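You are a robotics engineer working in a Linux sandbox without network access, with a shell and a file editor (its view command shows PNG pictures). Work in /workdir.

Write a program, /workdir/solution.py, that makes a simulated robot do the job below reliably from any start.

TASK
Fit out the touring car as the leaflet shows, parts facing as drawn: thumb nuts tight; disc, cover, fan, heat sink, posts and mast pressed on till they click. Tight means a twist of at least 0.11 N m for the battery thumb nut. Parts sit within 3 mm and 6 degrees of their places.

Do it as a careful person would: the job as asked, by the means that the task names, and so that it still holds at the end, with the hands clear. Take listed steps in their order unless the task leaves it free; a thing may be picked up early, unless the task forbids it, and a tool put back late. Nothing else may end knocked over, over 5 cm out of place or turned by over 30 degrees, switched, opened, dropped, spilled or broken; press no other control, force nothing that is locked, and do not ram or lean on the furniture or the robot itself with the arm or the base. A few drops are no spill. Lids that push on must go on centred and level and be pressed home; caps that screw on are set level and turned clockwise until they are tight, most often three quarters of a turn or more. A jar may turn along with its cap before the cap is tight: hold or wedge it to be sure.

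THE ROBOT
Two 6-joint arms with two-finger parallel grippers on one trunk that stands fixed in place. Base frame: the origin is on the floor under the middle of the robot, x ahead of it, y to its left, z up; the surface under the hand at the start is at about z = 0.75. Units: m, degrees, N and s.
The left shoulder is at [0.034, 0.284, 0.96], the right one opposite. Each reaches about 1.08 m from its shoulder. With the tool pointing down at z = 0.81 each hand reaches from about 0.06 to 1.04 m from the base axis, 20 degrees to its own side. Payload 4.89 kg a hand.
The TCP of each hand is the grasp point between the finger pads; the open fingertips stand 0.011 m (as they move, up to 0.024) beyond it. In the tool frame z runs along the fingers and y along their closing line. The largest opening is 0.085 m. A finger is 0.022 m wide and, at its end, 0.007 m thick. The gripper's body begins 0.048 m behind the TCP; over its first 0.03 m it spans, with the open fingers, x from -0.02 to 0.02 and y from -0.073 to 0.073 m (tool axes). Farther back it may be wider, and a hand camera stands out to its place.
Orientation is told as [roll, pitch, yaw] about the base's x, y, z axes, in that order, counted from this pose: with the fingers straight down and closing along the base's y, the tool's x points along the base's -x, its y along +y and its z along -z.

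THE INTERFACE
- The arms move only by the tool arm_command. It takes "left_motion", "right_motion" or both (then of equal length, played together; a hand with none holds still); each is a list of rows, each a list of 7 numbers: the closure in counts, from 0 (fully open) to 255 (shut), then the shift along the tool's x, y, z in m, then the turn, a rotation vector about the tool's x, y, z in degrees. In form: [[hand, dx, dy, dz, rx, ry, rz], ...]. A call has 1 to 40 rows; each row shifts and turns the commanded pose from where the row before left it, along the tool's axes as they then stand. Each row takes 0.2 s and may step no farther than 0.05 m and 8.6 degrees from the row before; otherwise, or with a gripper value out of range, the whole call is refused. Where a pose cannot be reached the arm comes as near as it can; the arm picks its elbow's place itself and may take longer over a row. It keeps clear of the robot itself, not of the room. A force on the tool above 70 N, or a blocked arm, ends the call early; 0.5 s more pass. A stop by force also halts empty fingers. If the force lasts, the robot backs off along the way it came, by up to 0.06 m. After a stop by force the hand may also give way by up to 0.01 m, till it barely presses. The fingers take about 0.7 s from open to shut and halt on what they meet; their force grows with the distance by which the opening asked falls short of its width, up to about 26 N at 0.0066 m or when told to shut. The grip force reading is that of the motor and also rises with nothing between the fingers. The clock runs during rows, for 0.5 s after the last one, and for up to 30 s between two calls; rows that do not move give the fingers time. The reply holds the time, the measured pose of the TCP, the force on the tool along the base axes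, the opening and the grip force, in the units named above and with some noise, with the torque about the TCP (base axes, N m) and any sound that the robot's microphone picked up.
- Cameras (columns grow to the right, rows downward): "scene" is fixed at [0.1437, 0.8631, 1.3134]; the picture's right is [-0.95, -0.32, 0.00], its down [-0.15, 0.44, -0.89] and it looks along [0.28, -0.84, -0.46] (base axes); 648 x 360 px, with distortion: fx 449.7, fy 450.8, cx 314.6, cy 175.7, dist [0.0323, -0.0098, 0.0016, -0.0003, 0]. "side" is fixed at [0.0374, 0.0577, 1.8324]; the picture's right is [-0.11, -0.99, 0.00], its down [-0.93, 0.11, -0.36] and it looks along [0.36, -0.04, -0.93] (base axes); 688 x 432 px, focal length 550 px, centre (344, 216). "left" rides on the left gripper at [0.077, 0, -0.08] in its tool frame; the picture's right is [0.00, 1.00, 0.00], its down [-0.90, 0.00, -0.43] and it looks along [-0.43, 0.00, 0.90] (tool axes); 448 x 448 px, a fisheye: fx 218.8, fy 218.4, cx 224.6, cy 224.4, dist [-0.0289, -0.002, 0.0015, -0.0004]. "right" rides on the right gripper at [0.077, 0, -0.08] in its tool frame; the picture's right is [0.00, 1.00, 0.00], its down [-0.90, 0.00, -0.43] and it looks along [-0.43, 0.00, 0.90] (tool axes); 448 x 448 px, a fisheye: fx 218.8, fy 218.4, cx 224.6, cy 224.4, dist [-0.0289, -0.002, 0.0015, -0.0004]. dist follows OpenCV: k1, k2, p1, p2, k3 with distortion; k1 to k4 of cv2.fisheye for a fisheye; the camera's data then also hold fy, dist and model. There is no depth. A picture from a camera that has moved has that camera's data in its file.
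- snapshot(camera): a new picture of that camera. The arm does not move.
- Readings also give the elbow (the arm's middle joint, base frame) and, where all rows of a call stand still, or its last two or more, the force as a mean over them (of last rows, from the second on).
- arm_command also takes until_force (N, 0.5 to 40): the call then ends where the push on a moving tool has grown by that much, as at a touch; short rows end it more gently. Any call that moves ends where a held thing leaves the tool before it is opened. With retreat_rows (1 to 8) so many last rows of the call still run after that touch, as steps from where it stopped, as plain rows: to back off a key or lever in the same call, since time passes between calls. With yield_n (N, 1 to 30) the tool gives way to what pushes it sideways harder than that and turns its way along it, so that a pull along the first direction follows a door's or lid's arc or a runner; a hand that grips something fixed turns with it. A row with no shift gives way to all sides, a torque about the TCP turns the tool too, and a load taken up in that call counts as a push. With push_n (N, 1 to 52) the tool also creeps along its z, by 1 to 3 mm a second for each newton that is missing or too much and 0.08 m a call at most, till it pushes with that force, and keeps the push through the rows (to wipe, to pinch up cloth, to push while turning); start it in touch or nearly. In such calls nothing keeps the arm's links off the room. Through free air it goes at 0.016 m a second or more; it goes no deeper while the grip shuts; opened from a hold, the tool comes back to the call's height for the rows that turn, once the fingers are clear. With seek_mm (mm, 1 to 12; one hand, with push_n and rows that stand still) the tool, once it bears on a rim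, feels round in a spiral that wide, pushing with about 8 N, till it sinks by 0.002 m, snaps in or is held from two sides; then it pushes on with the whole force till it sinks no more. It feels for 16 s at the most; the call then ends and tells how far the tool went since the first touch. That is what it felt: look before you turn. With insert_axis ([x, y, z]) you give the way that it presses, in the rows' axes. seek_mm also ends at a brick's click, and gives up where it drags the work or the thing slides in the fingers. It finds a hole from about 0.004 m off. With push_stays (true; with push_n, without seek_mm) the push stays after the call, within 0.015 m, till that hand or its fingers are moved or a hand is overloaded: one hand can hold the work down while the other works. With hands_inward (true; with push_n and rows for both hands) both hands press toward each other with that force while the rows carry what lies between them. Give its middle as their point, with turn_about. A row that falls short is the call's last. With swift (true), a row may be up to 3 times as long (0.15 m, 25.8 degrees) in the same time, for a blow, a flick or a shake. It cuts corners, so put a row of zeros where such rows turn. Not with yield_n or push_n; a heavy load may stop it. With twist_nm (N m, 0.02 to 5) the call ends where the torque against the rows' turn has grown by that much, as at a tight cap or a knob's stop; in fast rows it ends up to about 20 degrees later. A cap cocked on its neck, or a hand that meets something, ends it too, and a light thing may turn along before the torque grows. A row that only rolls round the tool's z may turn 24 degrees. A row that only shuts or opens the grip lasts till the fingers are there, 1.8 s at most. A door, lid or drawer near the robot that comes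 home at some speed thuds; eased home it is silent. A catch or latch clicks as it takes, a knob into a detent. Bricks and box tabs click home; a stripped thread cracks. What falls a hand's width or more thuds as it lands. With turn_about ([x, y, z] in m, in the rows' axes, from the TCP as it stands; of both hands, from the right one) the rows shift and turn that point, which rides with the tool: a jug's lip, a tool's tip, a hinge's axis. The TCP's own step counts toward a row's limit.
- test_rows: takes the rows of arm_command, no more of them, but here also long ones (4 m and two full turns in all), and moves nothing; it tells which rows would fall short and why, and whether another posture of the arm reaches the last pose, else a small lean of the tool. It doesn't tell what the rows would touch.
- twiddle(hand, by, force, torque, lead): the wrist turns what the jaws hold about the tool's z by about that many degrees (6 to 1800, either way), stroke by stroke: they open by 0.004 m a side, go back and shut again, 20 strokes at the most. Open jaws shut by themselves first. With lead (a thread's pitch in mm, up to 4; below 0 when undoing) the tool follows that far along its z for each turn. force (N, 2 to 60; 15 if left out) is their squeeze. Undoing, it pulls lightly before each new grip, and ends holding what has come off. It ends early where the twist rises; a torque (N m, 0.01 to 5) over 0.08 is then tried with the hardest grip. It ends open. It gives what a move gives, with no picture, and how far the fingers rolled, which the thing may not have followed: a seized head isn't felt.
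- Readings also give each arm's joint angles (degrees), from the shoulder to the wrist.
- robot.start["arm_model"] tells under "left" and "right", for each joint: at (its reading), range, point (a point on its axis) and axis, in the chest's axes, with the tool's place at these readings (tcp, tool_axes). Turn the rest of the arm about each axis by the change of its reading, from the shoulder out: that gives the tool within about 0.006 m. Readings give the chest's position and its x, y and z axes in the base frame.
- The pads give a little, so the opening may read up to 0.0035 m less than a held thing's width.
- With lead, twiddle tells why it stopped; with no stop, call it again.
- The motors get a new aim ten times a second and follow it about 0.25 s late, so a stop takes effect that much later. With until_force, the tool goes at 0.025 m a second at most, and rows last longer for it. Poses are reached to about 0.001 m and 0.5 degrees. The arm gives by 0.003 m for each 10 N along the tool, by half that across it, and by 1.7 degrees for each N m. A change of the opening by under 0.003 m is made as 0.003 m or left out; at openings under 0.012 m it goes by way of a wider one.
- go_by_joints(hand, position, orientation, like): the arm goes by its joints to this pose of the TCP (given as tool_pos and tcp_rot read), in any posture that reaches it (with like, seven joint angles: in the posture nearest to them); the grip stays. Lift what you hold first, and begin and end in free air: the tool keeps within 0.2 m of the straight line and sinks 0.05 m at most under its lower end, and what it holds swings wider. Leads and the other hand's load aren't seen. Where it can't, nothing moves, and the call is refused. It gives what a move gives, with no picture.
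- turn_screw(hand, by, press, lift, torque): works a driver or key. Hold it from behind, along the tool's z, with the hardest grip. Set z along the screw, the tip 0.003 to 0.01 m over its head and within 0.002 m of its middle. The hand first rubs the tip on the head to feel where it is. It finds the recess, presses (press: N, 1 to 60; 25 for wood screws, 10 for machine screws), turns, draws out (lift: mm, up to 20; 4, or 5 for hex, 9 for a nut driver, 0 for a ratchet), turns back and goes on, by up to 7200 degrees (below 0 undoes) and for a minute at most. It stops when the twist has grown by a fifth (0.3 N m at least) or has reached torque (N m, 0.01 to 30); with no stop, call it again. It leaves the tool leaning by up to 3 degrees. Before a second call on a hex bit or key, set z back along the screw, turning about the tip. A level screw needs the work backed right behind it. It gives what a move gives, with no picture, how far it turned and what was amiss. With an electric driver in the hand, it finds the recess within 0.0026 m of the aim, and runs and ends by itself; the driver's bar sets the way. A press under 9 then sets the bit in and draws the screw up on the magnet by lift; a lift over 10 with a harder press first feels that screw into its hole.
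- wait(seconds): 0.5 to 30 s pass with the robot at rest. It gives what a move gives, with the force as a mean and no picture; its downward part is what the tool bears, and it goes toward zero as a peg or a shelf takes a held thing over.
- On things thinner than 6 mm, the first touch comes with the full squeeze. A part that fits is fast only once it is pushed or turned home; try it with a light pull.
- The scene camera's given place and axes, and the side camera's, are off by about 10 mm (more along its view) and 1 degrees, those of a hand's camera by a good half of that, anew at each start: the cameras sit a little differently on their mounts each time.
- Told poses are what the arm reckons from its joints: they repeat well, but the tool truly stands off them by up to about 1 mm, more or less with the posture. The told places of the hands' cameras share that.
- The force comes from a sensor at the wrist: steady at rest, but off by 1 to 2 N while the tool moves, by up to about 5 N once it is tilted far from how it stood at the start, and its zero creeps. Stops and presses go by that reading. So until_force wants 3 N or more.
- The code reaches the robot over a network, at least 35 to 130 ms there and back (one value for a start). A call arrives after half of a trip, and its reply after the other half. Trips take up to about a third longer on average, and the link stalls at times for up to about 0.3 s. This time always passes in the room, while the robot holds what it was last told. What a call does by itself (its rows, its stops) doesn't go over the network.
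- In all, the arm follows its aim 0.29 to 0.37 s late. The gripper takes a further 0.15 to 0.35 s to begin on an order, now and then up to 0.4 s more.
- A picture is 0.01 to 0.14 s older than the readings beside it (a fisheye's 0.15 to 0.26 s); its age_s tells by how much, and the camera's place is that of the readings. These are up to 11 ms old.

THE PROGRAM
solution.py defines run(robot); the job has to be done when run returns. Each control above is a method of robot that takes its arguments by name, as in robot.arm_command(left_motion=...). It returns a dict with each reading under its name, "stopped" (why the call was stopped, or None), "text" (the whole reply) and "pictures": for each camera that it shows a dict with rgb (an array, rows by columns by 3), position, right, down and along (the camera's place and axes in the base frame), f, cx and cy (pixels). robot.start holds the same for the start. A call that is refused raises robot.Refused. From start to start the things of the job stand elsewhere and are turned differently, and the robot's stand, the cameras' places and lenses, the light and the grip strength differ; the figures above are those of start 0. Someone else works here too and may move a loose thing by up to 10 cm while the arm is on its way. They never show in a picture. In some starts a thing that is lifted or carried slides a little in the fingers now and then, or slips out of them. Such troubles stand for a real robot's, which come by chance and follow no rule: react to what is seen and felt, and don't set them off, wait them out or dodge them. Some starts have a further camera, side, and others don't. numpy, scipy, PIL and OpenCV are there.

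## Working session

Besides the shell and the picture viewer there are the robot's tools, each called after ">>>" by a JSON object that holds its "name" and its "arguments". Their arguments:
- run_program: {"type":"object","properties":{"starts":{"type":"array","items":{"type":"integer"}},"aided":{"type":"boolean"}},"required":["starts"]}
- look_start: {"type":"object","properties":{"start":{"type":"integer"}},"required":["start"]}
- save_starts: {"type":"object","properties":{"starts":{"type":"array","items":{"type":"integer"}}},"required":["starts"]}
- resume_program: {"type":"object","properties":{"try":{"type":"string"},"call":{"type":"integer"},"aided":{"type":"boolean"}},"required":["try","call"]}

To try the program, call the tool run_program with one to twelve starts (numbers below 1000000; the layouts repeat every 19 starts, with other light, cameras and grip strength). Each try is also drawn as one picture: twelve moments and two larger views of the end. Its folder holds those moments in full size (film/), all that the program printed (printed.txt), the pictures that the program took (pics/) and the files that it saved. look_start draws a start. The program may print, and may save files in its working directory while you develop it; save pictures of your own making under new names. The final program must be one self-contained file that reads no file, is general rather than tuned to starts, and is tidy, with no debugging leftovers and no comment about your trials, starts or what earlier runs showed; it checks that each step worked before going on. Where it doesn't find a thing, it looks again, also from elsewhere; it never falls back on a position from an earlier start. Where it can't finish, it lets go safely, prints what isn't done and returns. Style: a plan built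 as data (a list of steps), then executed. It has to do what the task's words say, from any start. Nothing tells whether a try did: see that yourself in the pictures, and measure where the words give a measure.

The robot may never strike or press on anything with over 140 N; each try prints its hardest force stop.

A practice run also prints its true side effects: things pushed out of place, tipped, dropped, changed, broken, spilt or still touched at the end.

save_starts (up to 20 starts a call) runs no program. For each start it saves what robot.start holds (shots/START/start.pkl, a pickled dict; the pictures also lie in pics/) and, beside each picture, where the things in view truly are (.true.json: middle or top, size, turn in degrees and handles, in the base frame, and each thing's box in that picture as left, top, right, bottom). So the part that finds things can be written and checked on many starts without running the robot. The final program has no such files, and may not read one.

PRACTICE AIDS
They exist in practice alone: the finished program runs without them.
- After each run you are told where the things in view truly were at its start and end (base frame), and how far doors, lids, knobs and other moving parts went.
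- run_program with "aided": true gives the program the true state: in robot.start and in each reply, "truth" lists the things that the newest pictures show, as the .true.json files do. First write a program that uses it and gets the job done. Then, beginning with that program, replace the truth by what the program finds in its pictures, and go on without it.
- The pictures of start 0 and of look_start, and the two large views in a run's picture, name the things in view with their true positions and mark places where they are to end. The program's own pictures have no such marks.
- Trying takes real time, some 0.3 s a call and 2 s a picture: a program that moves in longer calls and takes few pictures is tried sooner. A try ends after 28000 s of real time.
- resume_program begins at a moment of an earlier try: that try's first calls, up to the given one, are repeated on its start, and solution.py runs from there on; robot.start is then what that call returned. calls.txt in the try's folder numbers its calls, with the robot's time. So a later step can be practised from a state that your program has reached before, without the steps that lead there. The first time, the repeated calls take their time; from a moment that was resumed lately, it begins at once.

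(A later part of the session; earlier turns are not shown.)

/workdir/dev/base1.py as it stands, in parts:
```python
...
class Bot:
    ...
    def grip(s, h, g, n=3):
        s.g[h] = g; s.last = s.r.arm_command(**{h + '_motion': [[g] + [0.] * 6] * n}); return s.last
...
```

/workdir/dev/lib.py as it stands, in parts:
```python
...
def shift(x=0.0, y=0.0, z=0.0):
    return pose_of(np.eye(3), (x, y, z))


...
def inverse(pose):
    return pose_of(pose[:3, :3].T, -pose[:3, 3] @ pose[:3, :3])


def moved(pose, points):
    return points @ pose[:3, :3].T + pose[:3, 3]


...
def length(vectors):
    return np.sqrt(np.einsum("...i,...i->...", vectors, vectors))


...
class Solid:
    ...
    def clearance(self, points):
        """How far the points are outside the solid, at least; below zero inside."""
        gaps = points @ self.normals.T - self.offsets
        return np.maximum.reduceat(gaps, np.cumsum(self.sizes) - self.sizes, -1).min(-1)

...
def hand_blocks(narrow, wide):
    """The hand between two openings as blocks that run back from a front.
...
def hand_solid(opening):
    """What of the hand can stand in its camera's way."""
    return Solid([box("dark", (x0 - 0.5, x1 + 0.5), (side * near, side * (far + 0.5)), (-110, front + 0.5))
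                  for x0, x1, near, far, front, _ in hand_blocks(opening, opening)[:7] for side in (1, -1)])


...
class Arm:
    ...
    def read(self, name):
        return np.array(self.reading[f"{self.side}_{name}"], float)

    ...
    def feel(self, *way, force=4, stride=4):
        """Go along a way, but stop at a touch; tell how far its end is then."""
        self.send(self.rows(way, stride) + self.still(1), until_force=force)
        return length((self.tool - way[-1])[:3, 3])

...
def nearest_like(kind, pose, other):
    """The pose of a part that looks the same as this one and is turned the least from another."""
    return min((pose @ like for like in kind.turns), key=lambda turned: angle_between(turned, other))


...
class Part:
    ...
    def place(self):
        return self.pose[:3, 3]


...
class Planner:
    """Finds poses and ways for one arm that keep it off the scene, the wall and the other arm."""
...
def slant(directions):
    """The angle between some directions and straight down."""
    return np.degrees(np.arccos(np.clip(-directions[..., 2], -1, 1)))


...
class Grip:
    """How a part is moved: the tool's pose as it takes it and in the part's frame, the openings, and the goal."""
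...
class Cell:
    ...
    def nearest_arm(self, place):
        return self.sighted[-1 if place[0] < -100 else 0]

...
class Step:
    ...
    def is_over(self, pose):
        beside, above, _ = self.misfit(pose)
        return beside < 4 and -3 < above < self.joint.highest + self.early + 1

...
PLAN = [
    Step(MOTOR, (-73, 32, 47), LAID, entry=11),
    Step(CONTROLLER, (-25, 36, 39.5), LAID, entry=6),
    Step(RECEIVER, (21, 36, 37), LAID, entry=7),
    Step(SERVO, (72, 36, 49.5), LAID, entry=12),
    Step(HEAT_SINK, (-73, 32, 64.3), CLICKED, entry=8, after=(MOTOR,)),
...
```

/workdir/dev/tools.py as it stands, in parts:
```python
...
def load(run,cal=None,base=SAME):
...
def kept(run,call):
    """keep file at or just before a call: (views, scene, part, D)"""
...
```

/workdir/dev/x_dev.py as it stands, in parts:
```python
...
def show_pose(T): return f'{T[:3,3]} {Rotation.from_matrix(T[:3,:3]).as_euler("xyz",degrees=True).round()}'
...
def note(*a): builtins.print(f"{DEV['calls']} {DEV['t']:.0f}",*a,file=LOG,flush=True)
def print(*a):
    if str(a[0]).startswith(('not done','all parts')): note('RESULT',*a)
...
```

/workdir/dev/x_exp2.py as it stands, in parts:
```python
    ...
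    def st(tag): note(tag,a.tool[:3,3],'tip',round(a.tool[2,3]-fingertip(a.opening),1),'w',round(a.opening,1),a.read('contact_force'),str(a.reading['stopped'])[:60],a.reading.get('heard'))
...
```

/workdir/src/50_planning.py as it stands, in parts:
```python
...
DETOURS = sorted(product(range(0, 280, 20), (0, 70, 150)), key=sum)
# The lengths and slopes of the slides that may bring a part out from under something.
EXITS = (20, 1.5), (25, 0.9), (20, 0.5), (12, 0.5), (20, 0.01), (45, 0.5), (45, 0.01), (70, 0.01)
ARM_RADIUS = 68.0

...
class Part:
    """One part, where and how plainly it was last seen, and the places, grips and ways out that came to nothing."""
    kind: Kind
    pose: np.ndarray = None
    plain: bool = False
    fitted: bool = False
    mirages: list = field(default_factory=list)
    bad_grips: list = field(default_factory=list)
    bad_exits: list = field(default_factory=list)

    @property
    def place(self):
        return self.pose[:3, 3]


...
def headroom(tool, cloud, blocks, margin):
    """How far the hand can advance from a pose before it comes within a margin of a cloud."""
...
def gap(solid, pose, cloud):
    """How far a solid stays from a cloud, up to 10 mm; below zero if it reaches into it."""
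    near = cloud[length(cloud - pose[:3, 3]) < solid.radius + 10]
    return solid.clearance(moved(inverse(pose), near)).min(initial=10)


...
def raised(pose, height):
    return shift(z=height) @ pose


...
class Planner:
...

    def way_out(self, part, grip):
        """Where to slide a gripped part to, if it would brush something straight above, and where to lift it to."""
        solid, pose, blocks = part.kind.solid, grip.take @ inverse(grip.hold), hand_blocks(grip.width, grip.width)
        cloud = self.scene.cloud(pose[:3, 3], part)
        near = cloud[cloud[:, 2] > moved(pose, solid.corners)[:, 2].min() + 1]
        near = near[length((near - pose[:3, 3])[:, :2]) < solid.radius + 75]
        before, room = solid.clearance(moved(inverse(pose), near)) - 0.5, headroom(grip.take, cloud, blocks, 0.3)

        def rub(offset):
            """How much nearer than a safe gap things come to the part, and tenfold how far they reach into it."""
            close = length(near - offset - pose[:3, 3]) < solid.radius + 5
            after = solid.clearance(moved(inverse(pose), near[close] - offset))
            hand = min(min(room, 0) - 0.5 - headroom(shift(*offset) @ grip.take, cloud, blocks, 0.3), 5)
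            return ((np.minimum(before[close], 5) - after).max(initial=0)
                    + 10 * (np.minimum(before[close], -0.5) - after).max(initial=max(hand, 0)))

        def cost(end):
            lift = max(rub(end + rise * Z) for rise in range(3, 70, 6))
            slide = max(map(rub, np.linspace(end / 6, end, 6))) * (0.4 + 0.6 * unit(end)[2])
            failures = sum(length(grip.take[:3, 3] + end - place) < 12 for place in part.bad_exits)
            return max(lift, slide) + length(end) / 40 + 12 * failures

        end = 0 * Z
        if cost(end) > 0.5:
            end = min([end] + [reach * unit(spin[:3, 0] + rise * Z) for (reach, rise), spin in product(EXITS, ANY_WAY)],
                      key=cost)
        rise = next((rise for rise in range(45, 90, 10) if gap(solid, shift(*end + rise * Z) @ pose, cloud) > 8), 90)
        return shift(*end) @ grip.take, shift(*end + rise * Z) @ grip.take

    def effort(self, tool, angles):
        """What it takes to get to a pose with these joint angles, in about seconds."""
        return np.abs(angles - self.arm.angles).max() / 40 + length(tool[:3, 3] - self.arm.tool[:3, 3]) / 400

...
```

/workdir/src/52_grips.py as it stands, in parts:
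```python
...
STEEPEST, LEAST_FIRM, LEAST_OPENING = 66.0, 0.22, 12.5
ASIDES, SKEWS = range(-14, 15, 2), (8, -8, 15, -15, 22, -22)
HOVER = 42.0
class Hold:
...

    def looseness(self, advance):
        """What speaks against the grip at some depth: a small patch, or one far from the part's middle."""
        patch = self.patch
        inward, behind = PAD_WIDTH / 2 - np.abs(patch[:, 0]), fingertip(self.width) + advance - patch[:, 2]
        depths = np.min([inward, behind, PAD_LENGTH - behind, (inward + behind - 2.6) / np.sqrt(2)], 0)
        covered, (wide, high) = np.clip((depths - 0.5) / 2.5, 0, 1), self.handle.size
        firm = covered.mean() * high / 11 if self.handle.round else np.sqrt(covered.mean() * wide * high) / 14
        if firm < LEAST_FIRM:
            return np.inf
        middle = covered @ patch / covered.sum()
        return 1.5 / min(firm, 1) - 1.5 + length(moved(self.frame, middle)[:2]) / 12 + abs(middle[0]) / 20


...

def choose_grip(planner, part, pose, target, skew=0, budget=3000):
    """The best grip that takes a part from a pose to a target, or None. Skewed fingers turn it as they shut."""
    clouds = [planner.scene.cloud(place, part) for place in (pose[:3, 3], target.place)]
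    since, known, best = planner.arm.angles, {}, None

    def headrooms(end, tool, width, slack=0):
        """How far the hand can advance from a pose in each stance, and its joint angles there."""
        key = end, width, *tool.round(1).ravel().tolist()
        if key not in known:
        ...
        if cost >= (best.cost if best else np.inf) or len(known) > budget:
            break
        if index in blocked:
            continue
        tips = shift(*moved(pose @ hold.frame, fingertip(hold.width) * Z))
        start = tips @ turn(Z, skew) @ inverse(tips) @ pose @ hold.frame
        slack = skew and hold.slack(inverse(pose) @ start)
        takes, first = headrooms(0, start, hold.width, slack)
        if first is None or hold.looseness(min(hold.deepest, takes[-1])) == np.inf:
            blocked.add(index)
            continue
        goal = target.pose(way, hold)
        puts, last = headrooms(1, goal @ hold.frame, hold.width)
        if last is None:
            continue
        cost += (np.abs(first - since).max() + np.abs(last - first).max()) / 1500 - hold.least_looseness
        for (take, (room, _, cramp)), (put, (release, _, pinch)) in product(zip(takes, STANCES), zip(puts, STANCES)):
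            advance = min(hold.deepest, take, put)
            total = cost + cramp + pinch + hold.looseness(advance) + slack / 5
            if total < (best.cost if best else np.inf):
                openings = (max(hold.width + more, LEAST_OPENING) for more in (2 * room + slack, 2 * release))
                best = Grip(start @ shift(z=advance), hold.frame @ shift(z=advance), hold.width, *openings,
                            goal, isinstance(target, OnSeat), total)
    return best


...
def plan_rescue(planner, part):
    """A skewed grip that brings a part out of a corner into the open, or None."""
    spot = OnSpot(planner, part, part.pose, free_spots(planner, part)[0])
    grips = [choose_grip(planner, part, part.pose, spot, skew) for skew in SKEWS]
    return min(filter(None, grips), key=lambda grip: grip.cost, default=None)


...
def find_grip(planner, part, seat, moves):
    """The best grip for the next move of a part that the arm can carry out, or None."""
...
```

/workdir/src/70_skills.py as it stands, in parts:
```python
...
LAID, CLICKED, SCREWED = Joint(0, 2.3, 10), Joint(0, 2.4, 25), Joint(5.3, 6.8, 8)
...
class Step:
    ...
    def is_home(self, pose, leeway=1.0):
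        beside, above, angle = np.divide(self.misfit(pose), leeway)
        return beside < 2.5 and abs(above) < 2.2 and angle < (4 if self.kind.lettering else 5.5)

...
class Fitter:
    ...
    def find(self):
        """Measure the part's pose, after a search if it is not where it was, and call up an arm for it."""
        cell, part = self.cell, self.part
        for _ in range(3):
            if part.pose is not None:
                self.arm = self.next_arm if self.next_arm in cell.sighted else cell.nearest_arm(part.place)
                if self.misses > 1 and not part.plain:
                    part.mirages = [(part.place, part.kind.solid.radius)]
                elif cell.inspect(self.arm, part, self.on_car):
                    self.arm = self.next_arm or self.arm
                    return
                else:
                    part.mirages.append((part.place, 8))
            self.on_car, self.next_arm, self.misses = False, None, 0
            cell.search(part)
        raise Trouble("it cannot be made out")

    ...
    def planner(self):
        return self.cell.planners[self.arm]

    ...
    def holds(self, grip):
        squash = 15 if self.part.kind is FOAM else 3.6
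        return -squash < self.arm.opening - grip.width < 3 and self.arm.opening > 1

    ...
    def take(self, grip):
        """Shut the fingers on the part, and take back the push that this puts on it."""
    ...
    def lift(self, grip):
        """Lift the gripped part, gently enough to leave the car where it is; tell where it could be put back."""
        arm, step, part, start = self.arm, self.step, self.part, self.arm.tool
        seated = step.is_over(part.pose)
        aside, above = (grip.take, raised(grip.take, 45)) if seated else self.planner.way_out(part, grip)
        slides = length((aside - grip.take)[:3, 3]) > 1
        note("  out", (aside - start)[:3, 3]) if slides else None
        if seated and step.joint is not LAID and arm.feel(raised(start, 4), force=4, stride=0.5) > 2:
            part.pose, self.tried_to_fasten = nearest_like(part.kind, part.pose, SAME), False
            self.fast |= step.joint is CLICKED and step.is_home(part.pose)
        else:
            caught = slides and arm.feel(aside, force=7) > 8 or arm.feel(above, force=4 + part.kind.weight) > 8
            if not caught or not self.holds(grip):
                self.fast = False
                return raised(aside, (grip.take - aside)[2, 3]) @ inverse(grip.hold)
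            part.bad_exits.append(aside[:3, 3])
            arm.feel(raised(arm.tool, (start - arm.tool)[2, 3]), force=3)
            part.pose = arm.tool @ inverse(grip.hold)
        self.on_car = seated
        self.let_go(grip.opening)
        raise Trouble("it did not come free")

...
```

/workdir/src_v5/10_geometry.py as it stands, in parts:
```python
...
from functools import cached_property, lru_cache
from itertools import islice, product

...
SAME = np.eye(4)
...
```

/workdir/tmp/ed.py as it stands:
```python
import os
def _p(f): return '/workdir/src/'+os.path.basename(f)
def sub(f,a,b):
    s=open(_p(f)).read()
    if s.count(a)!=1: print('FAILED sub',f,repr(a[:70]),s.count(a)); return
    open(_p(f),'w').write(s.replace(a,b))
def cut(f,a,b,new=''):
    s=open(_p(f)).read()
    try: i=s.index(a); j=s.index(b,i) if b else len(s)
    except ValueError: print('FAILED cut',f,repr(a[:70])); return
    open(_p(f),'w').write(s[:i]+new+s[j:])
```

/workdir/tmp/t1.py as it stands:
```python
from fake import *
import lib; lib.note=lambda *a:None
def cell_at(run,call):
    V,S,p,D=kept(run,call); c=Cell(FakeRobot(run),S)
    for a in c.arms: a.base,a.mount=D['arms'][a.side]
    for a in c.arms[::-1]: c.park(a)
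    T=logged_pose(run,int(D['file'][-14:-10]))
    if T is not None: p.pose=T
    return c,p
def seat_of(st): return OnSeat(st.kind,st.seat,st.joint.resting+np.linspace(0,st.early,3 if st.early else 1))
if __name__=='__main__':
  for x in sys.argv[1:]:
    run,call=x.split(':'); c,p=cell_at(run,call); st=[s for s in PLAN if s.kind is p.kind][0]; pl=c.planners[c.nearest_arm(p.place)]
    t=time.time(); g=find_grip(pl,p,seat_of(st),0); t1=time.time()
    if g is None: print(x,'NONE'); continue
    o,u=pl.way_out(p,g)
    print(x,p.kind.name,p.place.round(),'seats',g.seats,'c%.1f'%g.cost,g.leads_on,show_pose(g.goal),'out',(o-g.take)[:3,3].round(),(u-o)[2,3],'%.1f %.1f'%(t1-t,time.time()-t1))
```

>>> {"name": "run_program", "arguments": {"starts": [23]}}

```text
start 23: the program ran to its end; ended at 119 s after 70 calls; force stops 0; side effects: none; picture: runs/021_start23/film.png
truly, at the start (base frame, m): car servo middle [0.794, 0.317, 0.786], turned 91.0 degrees; car receiver middle [0.663, 0.277, 0.774], turned 87.0 degrees; car speed controller middle [0.491, 0.143, 0.776], turned -79.0 degrees; car motor middle [0.494, -0.272, 0.784], turned 115.0 degrees; race battery middle [0.483, -0.182, 0.777], turned -5.0 degrees; battery strap middle [0.65, -0.417, 0.772], turned 0.0 degrees; foam bumper middle [0.466, 0.024, 0.759], turned -2.0 degrees; bumper plate middle [0.557, -0.048, 0.772], turned -57.0 degrees; lap transponder middle [0.798, -0.455, 0.756], turned -169.0 degrees; servo disc middle [0.794, 0.179, 0.77], turned -66.0 degrees; receiver cover middle [0.755, 0.242, 0.772], turned 6.0 degrees; cooling fan middle [0.597, 0.054, 0.771], turned -70.0 degrees; motor heat sink middle [0.526, -0.41, 0.774], turned 66.0 degrees; battery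 thumb nut middle [0.587, -0.171, 0.771], turned -134.0 degrees; battery thumb nut middle [0.71, -0.351, 0.771], turned -16.0 degrees; body shell post middle [0.579, 0.289, 0.773], turned 12.0 degrees
truly, at the end (base frame, m): car servo middle [0.794, 0.317, 0.786], turned 91.0 degrees; car receiver middle [0.663, 0.277, 0.774], turned 87.0 degrees; car speed controller middle [0.491, 0.143, 0.776], turned -79.0 degrees; car motor middle [0.494, -0.272, 0.784], turned 115.0 degrees; race battery middle [0.483, -0.182, 0.777], turned -5.0 degrees; battery strap middle [0.65, -0.417, 0.772], turned 0.0 degrees; foam bumper middle [0.455, 0.024, 0.759], turned -2.0 degrees; bumper plate middle [0.557, -0.048, 0.772], turned -57.0 degrees; lap transponder middle [0.798, -0.455, 0.756], turned -169.0 degrees; servo disc middle [0.794, 0.179, 0.77], turned -66.0 degrees; receiver cover middle [0.755, 0.242, 0.772], turned 6.0 degrees; cooling fan middle [0.597, 0.054, 0.771], turned -70.0 degrees; motor heat sink middle [0.526, -0.41, 0.774], turned 66.0 degrees; battery thumb nut middle [0.587, -0.171, 0.771], turned -134.0 degrees; battery thumb nut middle [0.71, -0.351, 0.771], turned -16.0 degrees; body shell post middle [0.579, 0.289, 0.773], turned 12.0 degrees
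```

```bash
cd /workdir; cat runs/021_start23/log.txt | cut -c1-170; grep -h "  grip " runs/01[68]_start*/log.txt | grep -Ev "\+(10|7|4)/" | grep -Ev " w(3|7)\+" | awk '{print $7,$8}' | sort | uniq -c | sort -rn | head -20
```

```text
0 15   seen 0.80 odds 1.3 [ 49.7 226.8  -6.3] [-0. -0. 88.]
0 28 shut touch [ 49.  227.6  21.5] tip -0.2 w 45.2 [-0.1  0.1  0.4] stopped in row 8 (left hand): the force on the tool changed  None
0 30 eased [ 49.  227.5  21.5] tip -0.2 w 45.2 [0.  0.  0.3] None None
0 31 closed [ 49.  226.8  23.9] tip 0.1 w 25.5 [1.4 0.5 5.1] None None
0 35 lifted [ 49.3 227.6  61.8] tip 37.9 w 24.7 [ 0.4  0.1 -0.3] None None
0 38 down [ 49.  226.3  23.8] tip -0.1 w 24.7 [ 0.  -0.1  1.9] None None
0 53   seen 0.76 odds 1.2 [ 49.8 226.3  -6.7] [-0. -0. 88.]
0 65 soft touch [ 50.7 226.1  21.8] tip 0.1 w 45.2 [-0.5  0.2  1. ] stopped in row 8 (left hand): the force on the tool changed  None
0 67 eased [ 50.7 226.   21.9] tip 0.2 w 45.2 [-0.2  0.4  0.7] None None
0 68 closed [ 50.7 225.5  23.3] tip 0.1 w 33.8 [1.3 0.7 3.6] None None
0 72 lifted [ 50.8 226.1  61.5] tip 38.3 w 33.1 [-0.1  0.2 -0.4] None None
0 75 down [ 50.5 224.7  23.4] tip 0.2 w 33.1 [0.  0.2 0. ] None None
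0 90   seen 0.76 odds 1.2 [ 49.8 224.6  -6.6] [-0.  0. 88.]
0 103 nudge touch [ 49.7 224.2  21.6] tip -0.0 w 46.0 [-1.1  0.3  1.7] stopped in row 8 (left hand): the force on the tool changed  None
0 104 eased [ 49.7 224.1  21.6] tip -0.0 w 46.0 [0.1 0.3 0.3] None None
0 106 pushed [ 49.9 244.2  22.6] tip 1.0 w 46.4 [1.5 0.5 2.1] None None
0 119   seen 0.80 odds 1.1 [ 50.  238.2  -6.7] [ 0.  0. 88.]
      6 45/45 w36+13/10
      2 60/45 w36+13/10
      2 14/15 w37+16/10
      1 30/30 w36+13/10
      1 15/15 w37+8/10
      1 15/15 w37+16/10
```

```bash
cd /workdir; PYTHONPATH=tmp python3 - <<'E'
from ed import *
sub('52_grips.py',"    def looseness(self, advance):","    def looseness(self, advance, least=LEAST_FIRM):")
sub('52_grips.py',"        if firm < LEAST_FIRM:","        if firm < least:")
sub('52_grips.py',"def choose_grip(planner, part, pose, target, skew=0, budget=3000):","def choose_grip(planner, part, pose, target, skew=0, firm=LEAST_FIRM, budget=3000):")
sub('52_grips.py',"hold.looseness(min(hold.deepest, takes[-1])) == np.inf","hold.looseness(min(hold.deepest, takes[-1]), firm) == np.inf")
sub('52_grips.py',"hold.looseness(advance) + slack / 5","hold.looseness(advance, firm) + slack / 5")
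sub('52_grips.py',"choose_grip(planner, part, part.pose, spot, skew) for skew in SKEWS]","choose_grip(planner, part, part.pose, spot, skew, LEAST_FIRM / 2.5) for skew in SKEWS]")
sub('52_grips.py',"(8, -8, 15, -15, 22, -22)","(0, 8, -8, 15, -15, 22, -22)")
sub('52_grips.py','"""A skewed grip that brings','"""A shallow or skewed grip that brings')
E
cat > tmp/t2.py <<'E'
from t1 import *
np.set_printoptions(suppress=True,linewidth=170,precision=1)
for x in ('018_54:394',):
    run,call=x.split(':'); c,p=cell_at(run,call); st=[s for s in PLAN if s.kind is p.kind][0]; pl=c.planners[c.nearest_arm(p.place)]
    g=find_grip(pl,p,seat_of(st),0)
    cloud=c.scene.cloud(p.place,p); blocks=hand_blocks(g.width,g.width)
    for q in c.scene.parts:
        if q.pose is not None and length(q.place-p.place)<100: print(q.kind.name,show_pose(q.pose))
    for off in ([5,-3,3],[10,0,5],[10,-6,6]):
        T=shift(*off)@g.take; cl=cloud[cloud[:,2]>1]; d=hand_solid(37).clearance(moved(inverse(T),cl)); print(off,d.min(),cl[d.argmin()],moved(inverse(T),cl[d.argmin()]))
E
./py tmp/t2.py;  ./py tmp/t1.py 018_23:428 018_23:498 018_23:570; ./py tmp/kv.py 018_54:394 -s160
```

```text
cover [163.8 -77.5   6.2] rot [  0.   0. -86.]
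[5, -3, 3] -1.9091046702621082 [180.8 -29.2  57.1] [ 13.6 -50.4 -23.1]
[10, 0, 5] -3.537902237763892 [178.2 -48.5  26. ] [  4.5 -28.6   9.9]
[10, -6, 6] -2.4118072271347017 [182.4 -32.7  60. ] [ 10.1 -50.  -23.1]
018_23:428 foam bumper [ 50. 227.  -7.] seats False c9.0 False [300.     4.     9.35] rot [-0.  0. -0.] out [0. 0. 0.] 45.00000000000001 29.3 0.0
018_23:498 foam bumper [ 51. 227.  -7.] seats False c11.1 False [300.     4.     9.35] rot [-0.  0. -0.] out [0. 0. 0.] 44.99999999999999 28.6 0.0
018_23:570 foam bumper [ 53. 226.  -6.] seats False c8.9 False [300.     4.     9.35] rot [-0.  0. -0.] out [0. 0. 0.] 45.00000000000001 26.5 0.0
```

View /workdir/tmp/o.png

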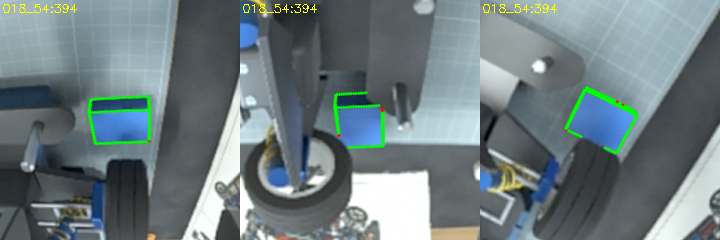

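```bash
cd /workdir; head -30 src/10_geometry.py; PYTHONPATH=tmp python3 - <<'E'
from ed import *
cut('50_planning.py',"    def way_out(self, part, grip):","    def effort(self",'''    def way_out(self, part, grip, step=4.0):
        """The way to lift a gripped part by. It goes aside where the part or the hand would brush something."""
        solid, pose, blocks = part.kind.solid, grip.take @ inverse(grip.hold), hand_blocks(grip.width, grip.width)
        cloud = self.scene.cloud(pose[:3, 3], part)
        near = cloud[cloud[:, 2] > moved(pose, solid.corners)[:, 2].min() + 1]
        near = near[length((near - pose[:3, 3])[:, :2]) < solid.radius + 85]
        before, room = solid.clearance(moved(inverse(pose), near)) - 0.5, headroom(grip.take, cloud, blocks, 0.3)

        def rub(offset):
            """How much nearer than a safe gap things come to the part, and tenfold how far they reach into it."""
            close = length(near - offset - pose[:3, 3]) < solid.radius + 5
            after = solid.clearance(moved(inverse(pose), near[close] - offset))
            hand = min(min(room, 0) - 0.5 - headroom(shift(*offset) @ grip.take, cloud, blocks, 0.3), 5)
            return ((np.minimum(before[close], 5) - after).max(initial=0)
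                    + 10 * (np.minimum(before[close], -0.5) - after).max(initial=max(hand, 0))
                    + 10 * sum(length(pose[:3, 3] + offset - snag) < 10 for snag in part.snags))

        queue, done = [(0, 0, [(0, 0, 0)])], set()
        while True:
            _, cost, cells = heappop(queue)
            offset = step * np.array(cells[-1])
            if cells[-1] in done or length(offset[:2]) > 80:
                continue
            if offset[2] > 90 or offset[2] > 44 and gap(solid, shift(*offset) @ pose, cloud) > 8:
                return [shift(*step * np.array(cell)) @ grip.take for cell in cells]
            done.add(cells[-1])
            cost, (x, y, z) = cost + rub(offset), cells[-1]
            for move in product((-1, 0, 1), (-1, 0, 1), (0, 1)):
                total, cell = cost + math.hypot(*move), (x + move[0], y + move[1], z + move[2])
                heappush(queue, (total - (2 + len(done) / 300) * cell[2], total, cells + [cell]))

''')
sub('50_planning.py',"""# The lengths and slopes of the slides that may bring a part out from under something.
EXITS = (20, 1.5), (25, 0.9), (20, 0.5), (12, 0.5), (20, 0.01), (45, 0.5), (45, 0.01), (70, 0.01)
""","")
sub('50_planning.py',"bad_exits: list","snags: list")
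sub('50_planning.py',"and the places, grips and ways out that came to nothing.","and the finds, grips and lifts that came to nothing.")
sub('50_planning.py',"total - (2 + len(done) / 300) * cell[2]","total - 2 * cell[2]")
sub('50_planning.py',"math.hypot(*move)","length(np.array(move))")
sub('10_geometry.py',"from itertools import","from heapq import heappop, heappush\nfrom itertools import")
cut('70_skills.py',"        aside, above = (grip.take","        self.on_car = seated",'''        way = [raised(start, 45)] if seated else self.planner.way_out(part, grip)[1:]
        note("  out", (way[-1] - start)[:3, 3]) if length((way[-1] - start)[:2, 3]) > 3 else None
        if seated and step.joint is not LAID and arm.feel(raised(start, 4), force=4, stride=0.5) > 2:
            part.pose, self.tried_to_fasten = nearest_like(part.kind, part.pose, SAME), False
            self.fast |= step.joint is CLICKED and step.is_home(part.pose)
        elif arm.feel(*way, force=4.5 + part.kind.weight) > 8 and self.holds(grip):
            part.snags.append((arm.tool @ inverse(grip.hold))[:3, 3])
            arm.feel(raised(arm.tool, (start - arm.tool)[2, 3]), force=3)
            part.pose = arm.tool @ inverse(grip.hold)
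        else:
            self.fast = False
            return raised(way[-1], (grip.take - way[-1])[2, 3]) @ inverse(grip.hold)
''')
s=open('tmp/t1.py').read()
s=s.replace("o,u=pl.way_out(p,g)","w=pl.way_out(p,g)").replace("(o-g.take)[:3,3].round(),(u-o)[2,3]","[tuple((o-g.take)[:3,3].round().astype(int).tolist()) for o in w[::-3][::-1]],'lean %.0f'%slant(g.take[:3,2])")
open('tmp/t1.py','w').write(s)
E
./all2 tmp/t1.py "018_54:394 018_54:367 018_54:636 018_54:751 018_3:415" "018_38:451 018_56:502 018_23:1049 018_23:428 018_3:442"
```

```text
"""Fit out the touring car as its leaflet shows.

Every part, the car and the hand are modelled as unions of convex prisms. The hand cameras find
the models in the room, a planner picks grips that clear the surroundings, and each part is
seated by touch and then checked by eye. Lengths are in millimetres, angles in degrees and poses
are 4 x 4 matrices.
"""
from contextlib import suppress
from dataclasses import dataclass, field
from functools import cached_property, lru_cache
from itertools import islice, product

import cv2
import numpy as np
from scipy.ndimage import gaussian_filter
from scipy.spatial.transform import Rotation

cv2.setNumThreads(1)

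# ---------------------------------------------------------------------------------------------
# Poses and solids
# ---------------------------------------------------------------------------------------------

X, Y, Z = np.eye(3)
SAME = np.eye(4)


def pose_of(rotation, position):
    pose = np.eye(4)
    pose[:3, :3], pose[:3, 3] = rotation, position
018_54:394 cover [164. -78.   6.] seats False c3.6 True [290.  -56.    6.8] rot [-0.  0. -0.] out [(0, 0, 4), (12, -8, 16), (16, -8, 28), (16, -8, 40), (16, -8, 52), (16, -8, 64), (16, -8, 76)] lean 0 2.8 0.0
018_54:367 cover [163. -79.   6.] seats False c8.6 True [290.  -56.    6.8] rot [  0.   0. 180.] out [(0, 0, 8), (12, 0, 16), (16, 0, 28), (16, 0, 40), (16, 0, 52), (16, 0, 64), (16, 0, 76)] lean 15 2.7 0.1
018_54:636 foam bumper [135. 130.   9.] seats True c3.1 False [191.6   0.   48. ] rot [0. 0. 0.] out [(4, 4, 0), (12, 16, 12), (12, 24, 24), (12, 24, 36), (12, 24, 48), (12, 24, 60), (12, 24, 72)] lean 0 0.6 0.1
018_54:751 foam bumper [130. 138.   9.] seats True c2.3 False [191.6   0.   48. ] rot [0. 0. 0.] out [(0, 0, 0), (12, 8, 8), (12, 16, 20), (12, 20, 32), (12, 20, 44), (12, 20, 56), (12, 20, 68)] lean 0 0.4 0.0
018_3:415 foam bumper [232. 214.   3.] seats True c5.6 False [191.6   0.   43. ] rot [0. 0. 0.] out [(0, 0, 0), (0, 0, 12), (0, 0, 24), (0, 0, 36), (0, 0, 48)] lean 43 0.7 0.0
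018_38:451 foam bumper [  38. -101.    9.] seats True c3.0 False [191.6   0.   48. ] rot [0. 0. 0.] out [(0, 0, 0), (-8, 0, 12), (-12, 0, 24), (-12, 0, 36), (-12, 0, 48), (-12, 0, 60), (-12, 0, 72)] lean 1 0.8 0.0
018_56:502 foam bumper [151. 229.  -6.] seats False c6.0 True [300.    14.     9.35] rot [-0.  0. -0.] out [(0, 0, 0), (0, 0, 12), (0, 0, 24), (0, 0, 36), (0, 0, 48)] lean 15 5.0 0.0
018_23:1049 foam bumper [ 55. 226.  -6.] seats False c8.3 False [300.     4.     9.35] rot [-0.  0. -0.] out [(0, 0, 0), (0, 0, 12), (0, 0, 24), (0, 0, 36), (0, 0, 48)] lean 0 36.6 0.0
018_23:428 foam bumper [ 50. 227.  -7.] seats False c9.0 False [300.     4.     9.35] rot [-0.  0. -0.] out [(0, 0, 0), (0, 0, 12), (0, 0, 24), (0, 0, 36), (0, 0, 48)] lean 0 29.2 0.0
018_3:442 foam bumper [232. 222.   2.] seats False c7.5 True [300.   -26.    19.42] rot [ -0. -45.  60.] out [(0, 0, 0), (0, 0, 12), (0, 0, 24), (0, 0, 36), (0, 0, 48)] lean 0 1.7 0.0
```

```bash
cd /workdir; cat > tmp/t3.py <<'E'
from t1 import *
import glob
for run in sys.argv[1:]:
    for f in sorted(glob.glob(f'runs/{run.replace("_","_start")}/keep/*handA.pkl')):
        D=pickle.load(open(f,'rb')); KS=lib.PLAN
        V,S,p,D=kept(run,int(f[-14:-10]))
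        q=min((q for q in S.parts if q.kind is p.kind and q.pose is not None),key=lambda q:length(q.place-p.place))
        q.pose=p.pose
        if any(st.kind is q.kind and st.is_over(q.pose) for st in PLAN): continue
        g=Grip(p.pose@D['hold'],D['hold'],D['width'],0,0,None,False,0); t=time.time()
        w=Planner(S,None,None).way_out(q,g); t=time.time()-t
        if length((w[-1]-w[0])[:2,3])>1 or t>1: print(run,f[-14:-10],q.kind.name,q.place.round(),[tuple((o-g.take)[:3,3].round().astype(int).tolist()) for o in w[1:5]+w[-1:]],'%.1f'%t)
E
./all2 tmp/t3.py "018_38 018_39 018_40 018_43 018_45 018_54" "018_56 018_30 018_31 018_36 018_3 018_23"
```

```text
Traceback (most recent call last):
  File "/workdir/tmp/t3.py", line 7, in <module>
    q=min((q for q in S.parts if q.kind is p.kind and q.pose is not None),key=lambda q:length(q.place-p.place))
ValueError: min() iterable argument is empty
Traceback (most recent call last):
  File "/workdir/tmp/t3.py", line 7, in <module>
    q=min((q for q in S.parts if q.kind is p.kind and q.pose is not None),key=lambda q:length(q.place-p.place))
ValueError: min() iterable argument is empty
```

```bash
cd /workdir; sed -n '/^def kept/,/^def /p' dev/tools.py; sed -i 's/    q=min((q for q in S.parts.*/    q=min((q for q in S.parts if q.kind is p.kind and q.pose is not None),key=lambda q:length(q.place-p.place),default=p)/' tmp/t3.py
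```

```text
def kept(run,call):
    """keep file at or just before a call: (views, scene, part, D)"""
    d=f'/workdir/runs/{run.replace("_","_start")}/keep'; fs=[f for f in sorted(glob.glob(d+'/[0-9]*.pkl')) if int(os.path.basename(f)[:4])<=int(call)]
    D=pickle.load(open(fs[-1],'rb')); A={h:FakeArm(h,*x) for h,x in D['arms'].items()}; V=[]
    P=pickle.load(open(d+'/pal.pkl','rb'))
    for h,a in A.items():
        if P[h]: a.palette=Palette.__new__(Palette); a.palette.__dict__.update(P[h])
    for x in D['views']:
        v=View.__new__(View); v.__dict__.update(x); v.rgb=cv2.imdecode(x['png'],1); v.arm=A[x['side']]; V.append(v)
    S=Scene([Part(KINDS[k],T) for k,T in D['parts']],D['leaflet']); D['tag']=fs[-1][-9:-4]; D['file']=fs[-1]
    if D['index'] is not None: p=S.parts[D['index']]
    elif D['kind'] is not None:
        p=Part(KINDS[D['kind']],D['pose']); ps=[q for q in S.parts if q.kind is p.kind]
        S.parts=[q for q in S.parts if q.kind is not p.kind or len(ps)>1]
    else: p=None
    return V,S,p,D
def finder_of(V,S,p):
```

```bash
cd /workdir; PYTHONPATH=tmp python3 - <<'E'
s=open('tmp/t3.py').read()
s=s.replace("        q.pose=p.pose\n","        if length(q.place-p.place)>20: q=p\n        q.pose=p.pose\n")
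open('tmp/t3.py','w').write(s)
E
./all2 tmp/t3.py "018_38 018_39 018_40 018_43 018_45 018_54" "018_56 018_30 018_31 018_36 018_3 018_23"
```

```text
018_38 0165 speed controller [211.  67.  10.] [(0, 0, 4), (0, 4, 8), (0, 4, 12), (0, 4, 16), (0, 4, 48)] 0.1
018_38 0463 foam bumper [  38. -101.    9.] [(0, 0, 4), (-4, 0, 8), (-8, 0, 12), (-8, 0, 16), (-12, 0, 72)] 0.0
018_38 0490 foam bumper [  37. -102.    9.] [(0, 0, 4), (-4, 0, 8), (-8, 0, 12), (-8, 0, 16), (-12, 0, 68)] 0.0
018_39 0470 disc [209.  13.   4.] [(0, 0, 4), (0, 0, 8), (0, 0, 12), (4, 0, 16), (4, 0, 48)] 0.0
018_40 0965 post [273. 208.   1.] [(0, 4, 4), (0, 4, 8), (0, 4, 12), (0, 4, 16), (0, 4, 48)] 0.0
018_43 0744 thumb nut [-354.  211.  -10.] [(0, 4, 4), (0, 4, 8), (0, 4, 12), (0, 4, 16), (0, 4, 48)] 0.0
018_45 0165 speed controller [-75.  97.  11.] [(0, 0, 4), (0, 0, 8), (0, 0, 12), (4, 0, 16), (4, 0, 72)] 0.0
018_45 0859 post [149. 111.   8.] [(0, 4, 4), (0, 8, 8), (0, 8, 12), (0, 8, 16), (0, 8, 84)] 0.0
018_54 0379 cover [163. -78.   6.] [(0, 0, 4), (4, 0, 8), (4, 0, 12), (8, -4, 16), (20, -4, 64)] 0.1
018_54 0406 cover [164. -78.   6.] [(0, 0, 4), (4, 0, 8), (4, 0, 12), (8, 0, 16), (16, 0, 72)] 0.1
018_54 0435 cover [164. -77.   6.] [(0, 0, 4), (4, -4, 8), (8, -8, 12), (12, -8, 16), (16, -8, 72)] 0.0
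018_54 0464 cover [164. -78.   6.] [(0, 0, 4), (4, 0, 8), (4, 0, 12), (8, 0, 16), (16, 0, 76)] 0.1
018_54 0493 cover [164. -77.   6.] [(0, 0, 4), (4, -4, 8), (8, -8, 12), (12, -8, 16), (16, -8, 76)] 0.0
018_54 0522 cover [164. -78.   6.] [(0, 0, 4), (4, 0, 8), (4, 0, 12), (8, 0, 16), (16, 0, 72)] 0.1
018_54 0551 cover [164. -77.   6.] [(0, 0, 4), (4, -4, 8), (8, -8, 12), (12, -8, 16), (16, -8, 72)] 0.0
018_54 0649 foam bumper [135. 130.   9.] [(4, 4, 0), (8, 8, 4), (12, 12, 8), (12, 16, 12), (12, 24, 72)] 0.0
018_54 0676 foam bumper [134. 131.   9.] [(4, 4, 0), (8, 8, 4), (12, 12, 8), (12, 16, 12), (12, 24, 72)] 0.0
018_54 0705 foam bumper [134. 133.   9.] [(4, 4, 0), (8, 8, 4), (12, 8, 8), (12, 12, 12), (12, 20, 76)] 0.0
018_54 0734 foam bumper [132. 134.   9.] [(4, 4, 0), (8, 8, 4), (12, 12, 8), (12, 12, 12), (12, 20, 76)] 0.0
018_54 0763 foam bumper [130. 138.   9.] [(4, 4, 0), (8, 8, 4), (12, 8, 8), (12, 12, 12), (12, 20, 60)] 0.0
018_54 1069 thumb nut [-165.   61.    5.] [(0, 0, 4), (0, 0, 8), (-4, 0, 12), (-8, 0, 16), (-12, 0, 48)] 0.0
018_56 0247 receiver [211.   3.   9.] [(4, 0, 4), (8, 0, 8), (8, 0, 12), (8, 0, 16), (8, 0, 48)] 0.0
018_31 0828 thumb nut [-160.   54.    5.] [(-4, 0, 4), (-4, 0, 8), (-8, 0, 12), (-8, 0, 16), (-12, 0, 48)] 0.0
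018_36 0437 cover [181. -68.   7.] [(0, 0, 4), (0, -4, 8), (0, -8, 12), (0, -8, 16), (4, -12, 76)] 0.0
018_36 0795 thumb nut [-243.  208.   -8.] [(0, 4, 4), (0, 4, 8), (0, 4, 12), (0, 4, 16), (0, 4, 48)] 0.0
018_36 0996 post [149. 227.  -9.] [(0, 4, 4), (0, 4, 8), (0, 4, 12), (0, 4, 16), (0, 4, 48)] 0.0
018_3 1092 post [-76. 216.  -9.] [(0, 4, 4), (0, 4, 8), (0, 4, 12), (0, 4, 16), (0, 4, 48)] 0.0
018_23 0319 fan [79. 96.  6.] [(0, 0, 4), (0, 0, 8), (0, 0, 12), (0, 0, 16), (-4, 0, 72)] 0.0
018_23 0755 thumb nut [-149.   97.    6.] [(0, 0, 4), (-4, 4, 8), (-4, 8, 12), (-4, 8, 16), (-4, 8, 84)] 0.0
018_23 1061 foam bumper [ 54. 226.  -6.] [(0, 4, 0), (0, 8, 0), (0, 12, 0), (0, 16, 4), (0, 16, 48)] 0.0
```

```bash
cd /workdir; PYTHONPATH=tmp python3 - <<'E'
from ed import *
sub('70_skills.py',"part.mirages.append((part.place, 8))","part.mirages = part.mirages[-2:] + [(part.place, 8)]")
E
python3 build.py dev/x_dev.py; python3 -m pyflakes solution.py 2>&1 | head; cat tmp/cfg.py; ls tmp/stop; cp -r src src_v6; df -h /workdir | tail -1
```

```text
python3.13: No module named pyflakes
cap=3500; hand=1
/dev/vda        252G  8.4G   73G  11% /
ls: cannot access 'tmp/stop': No such file or directory
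```

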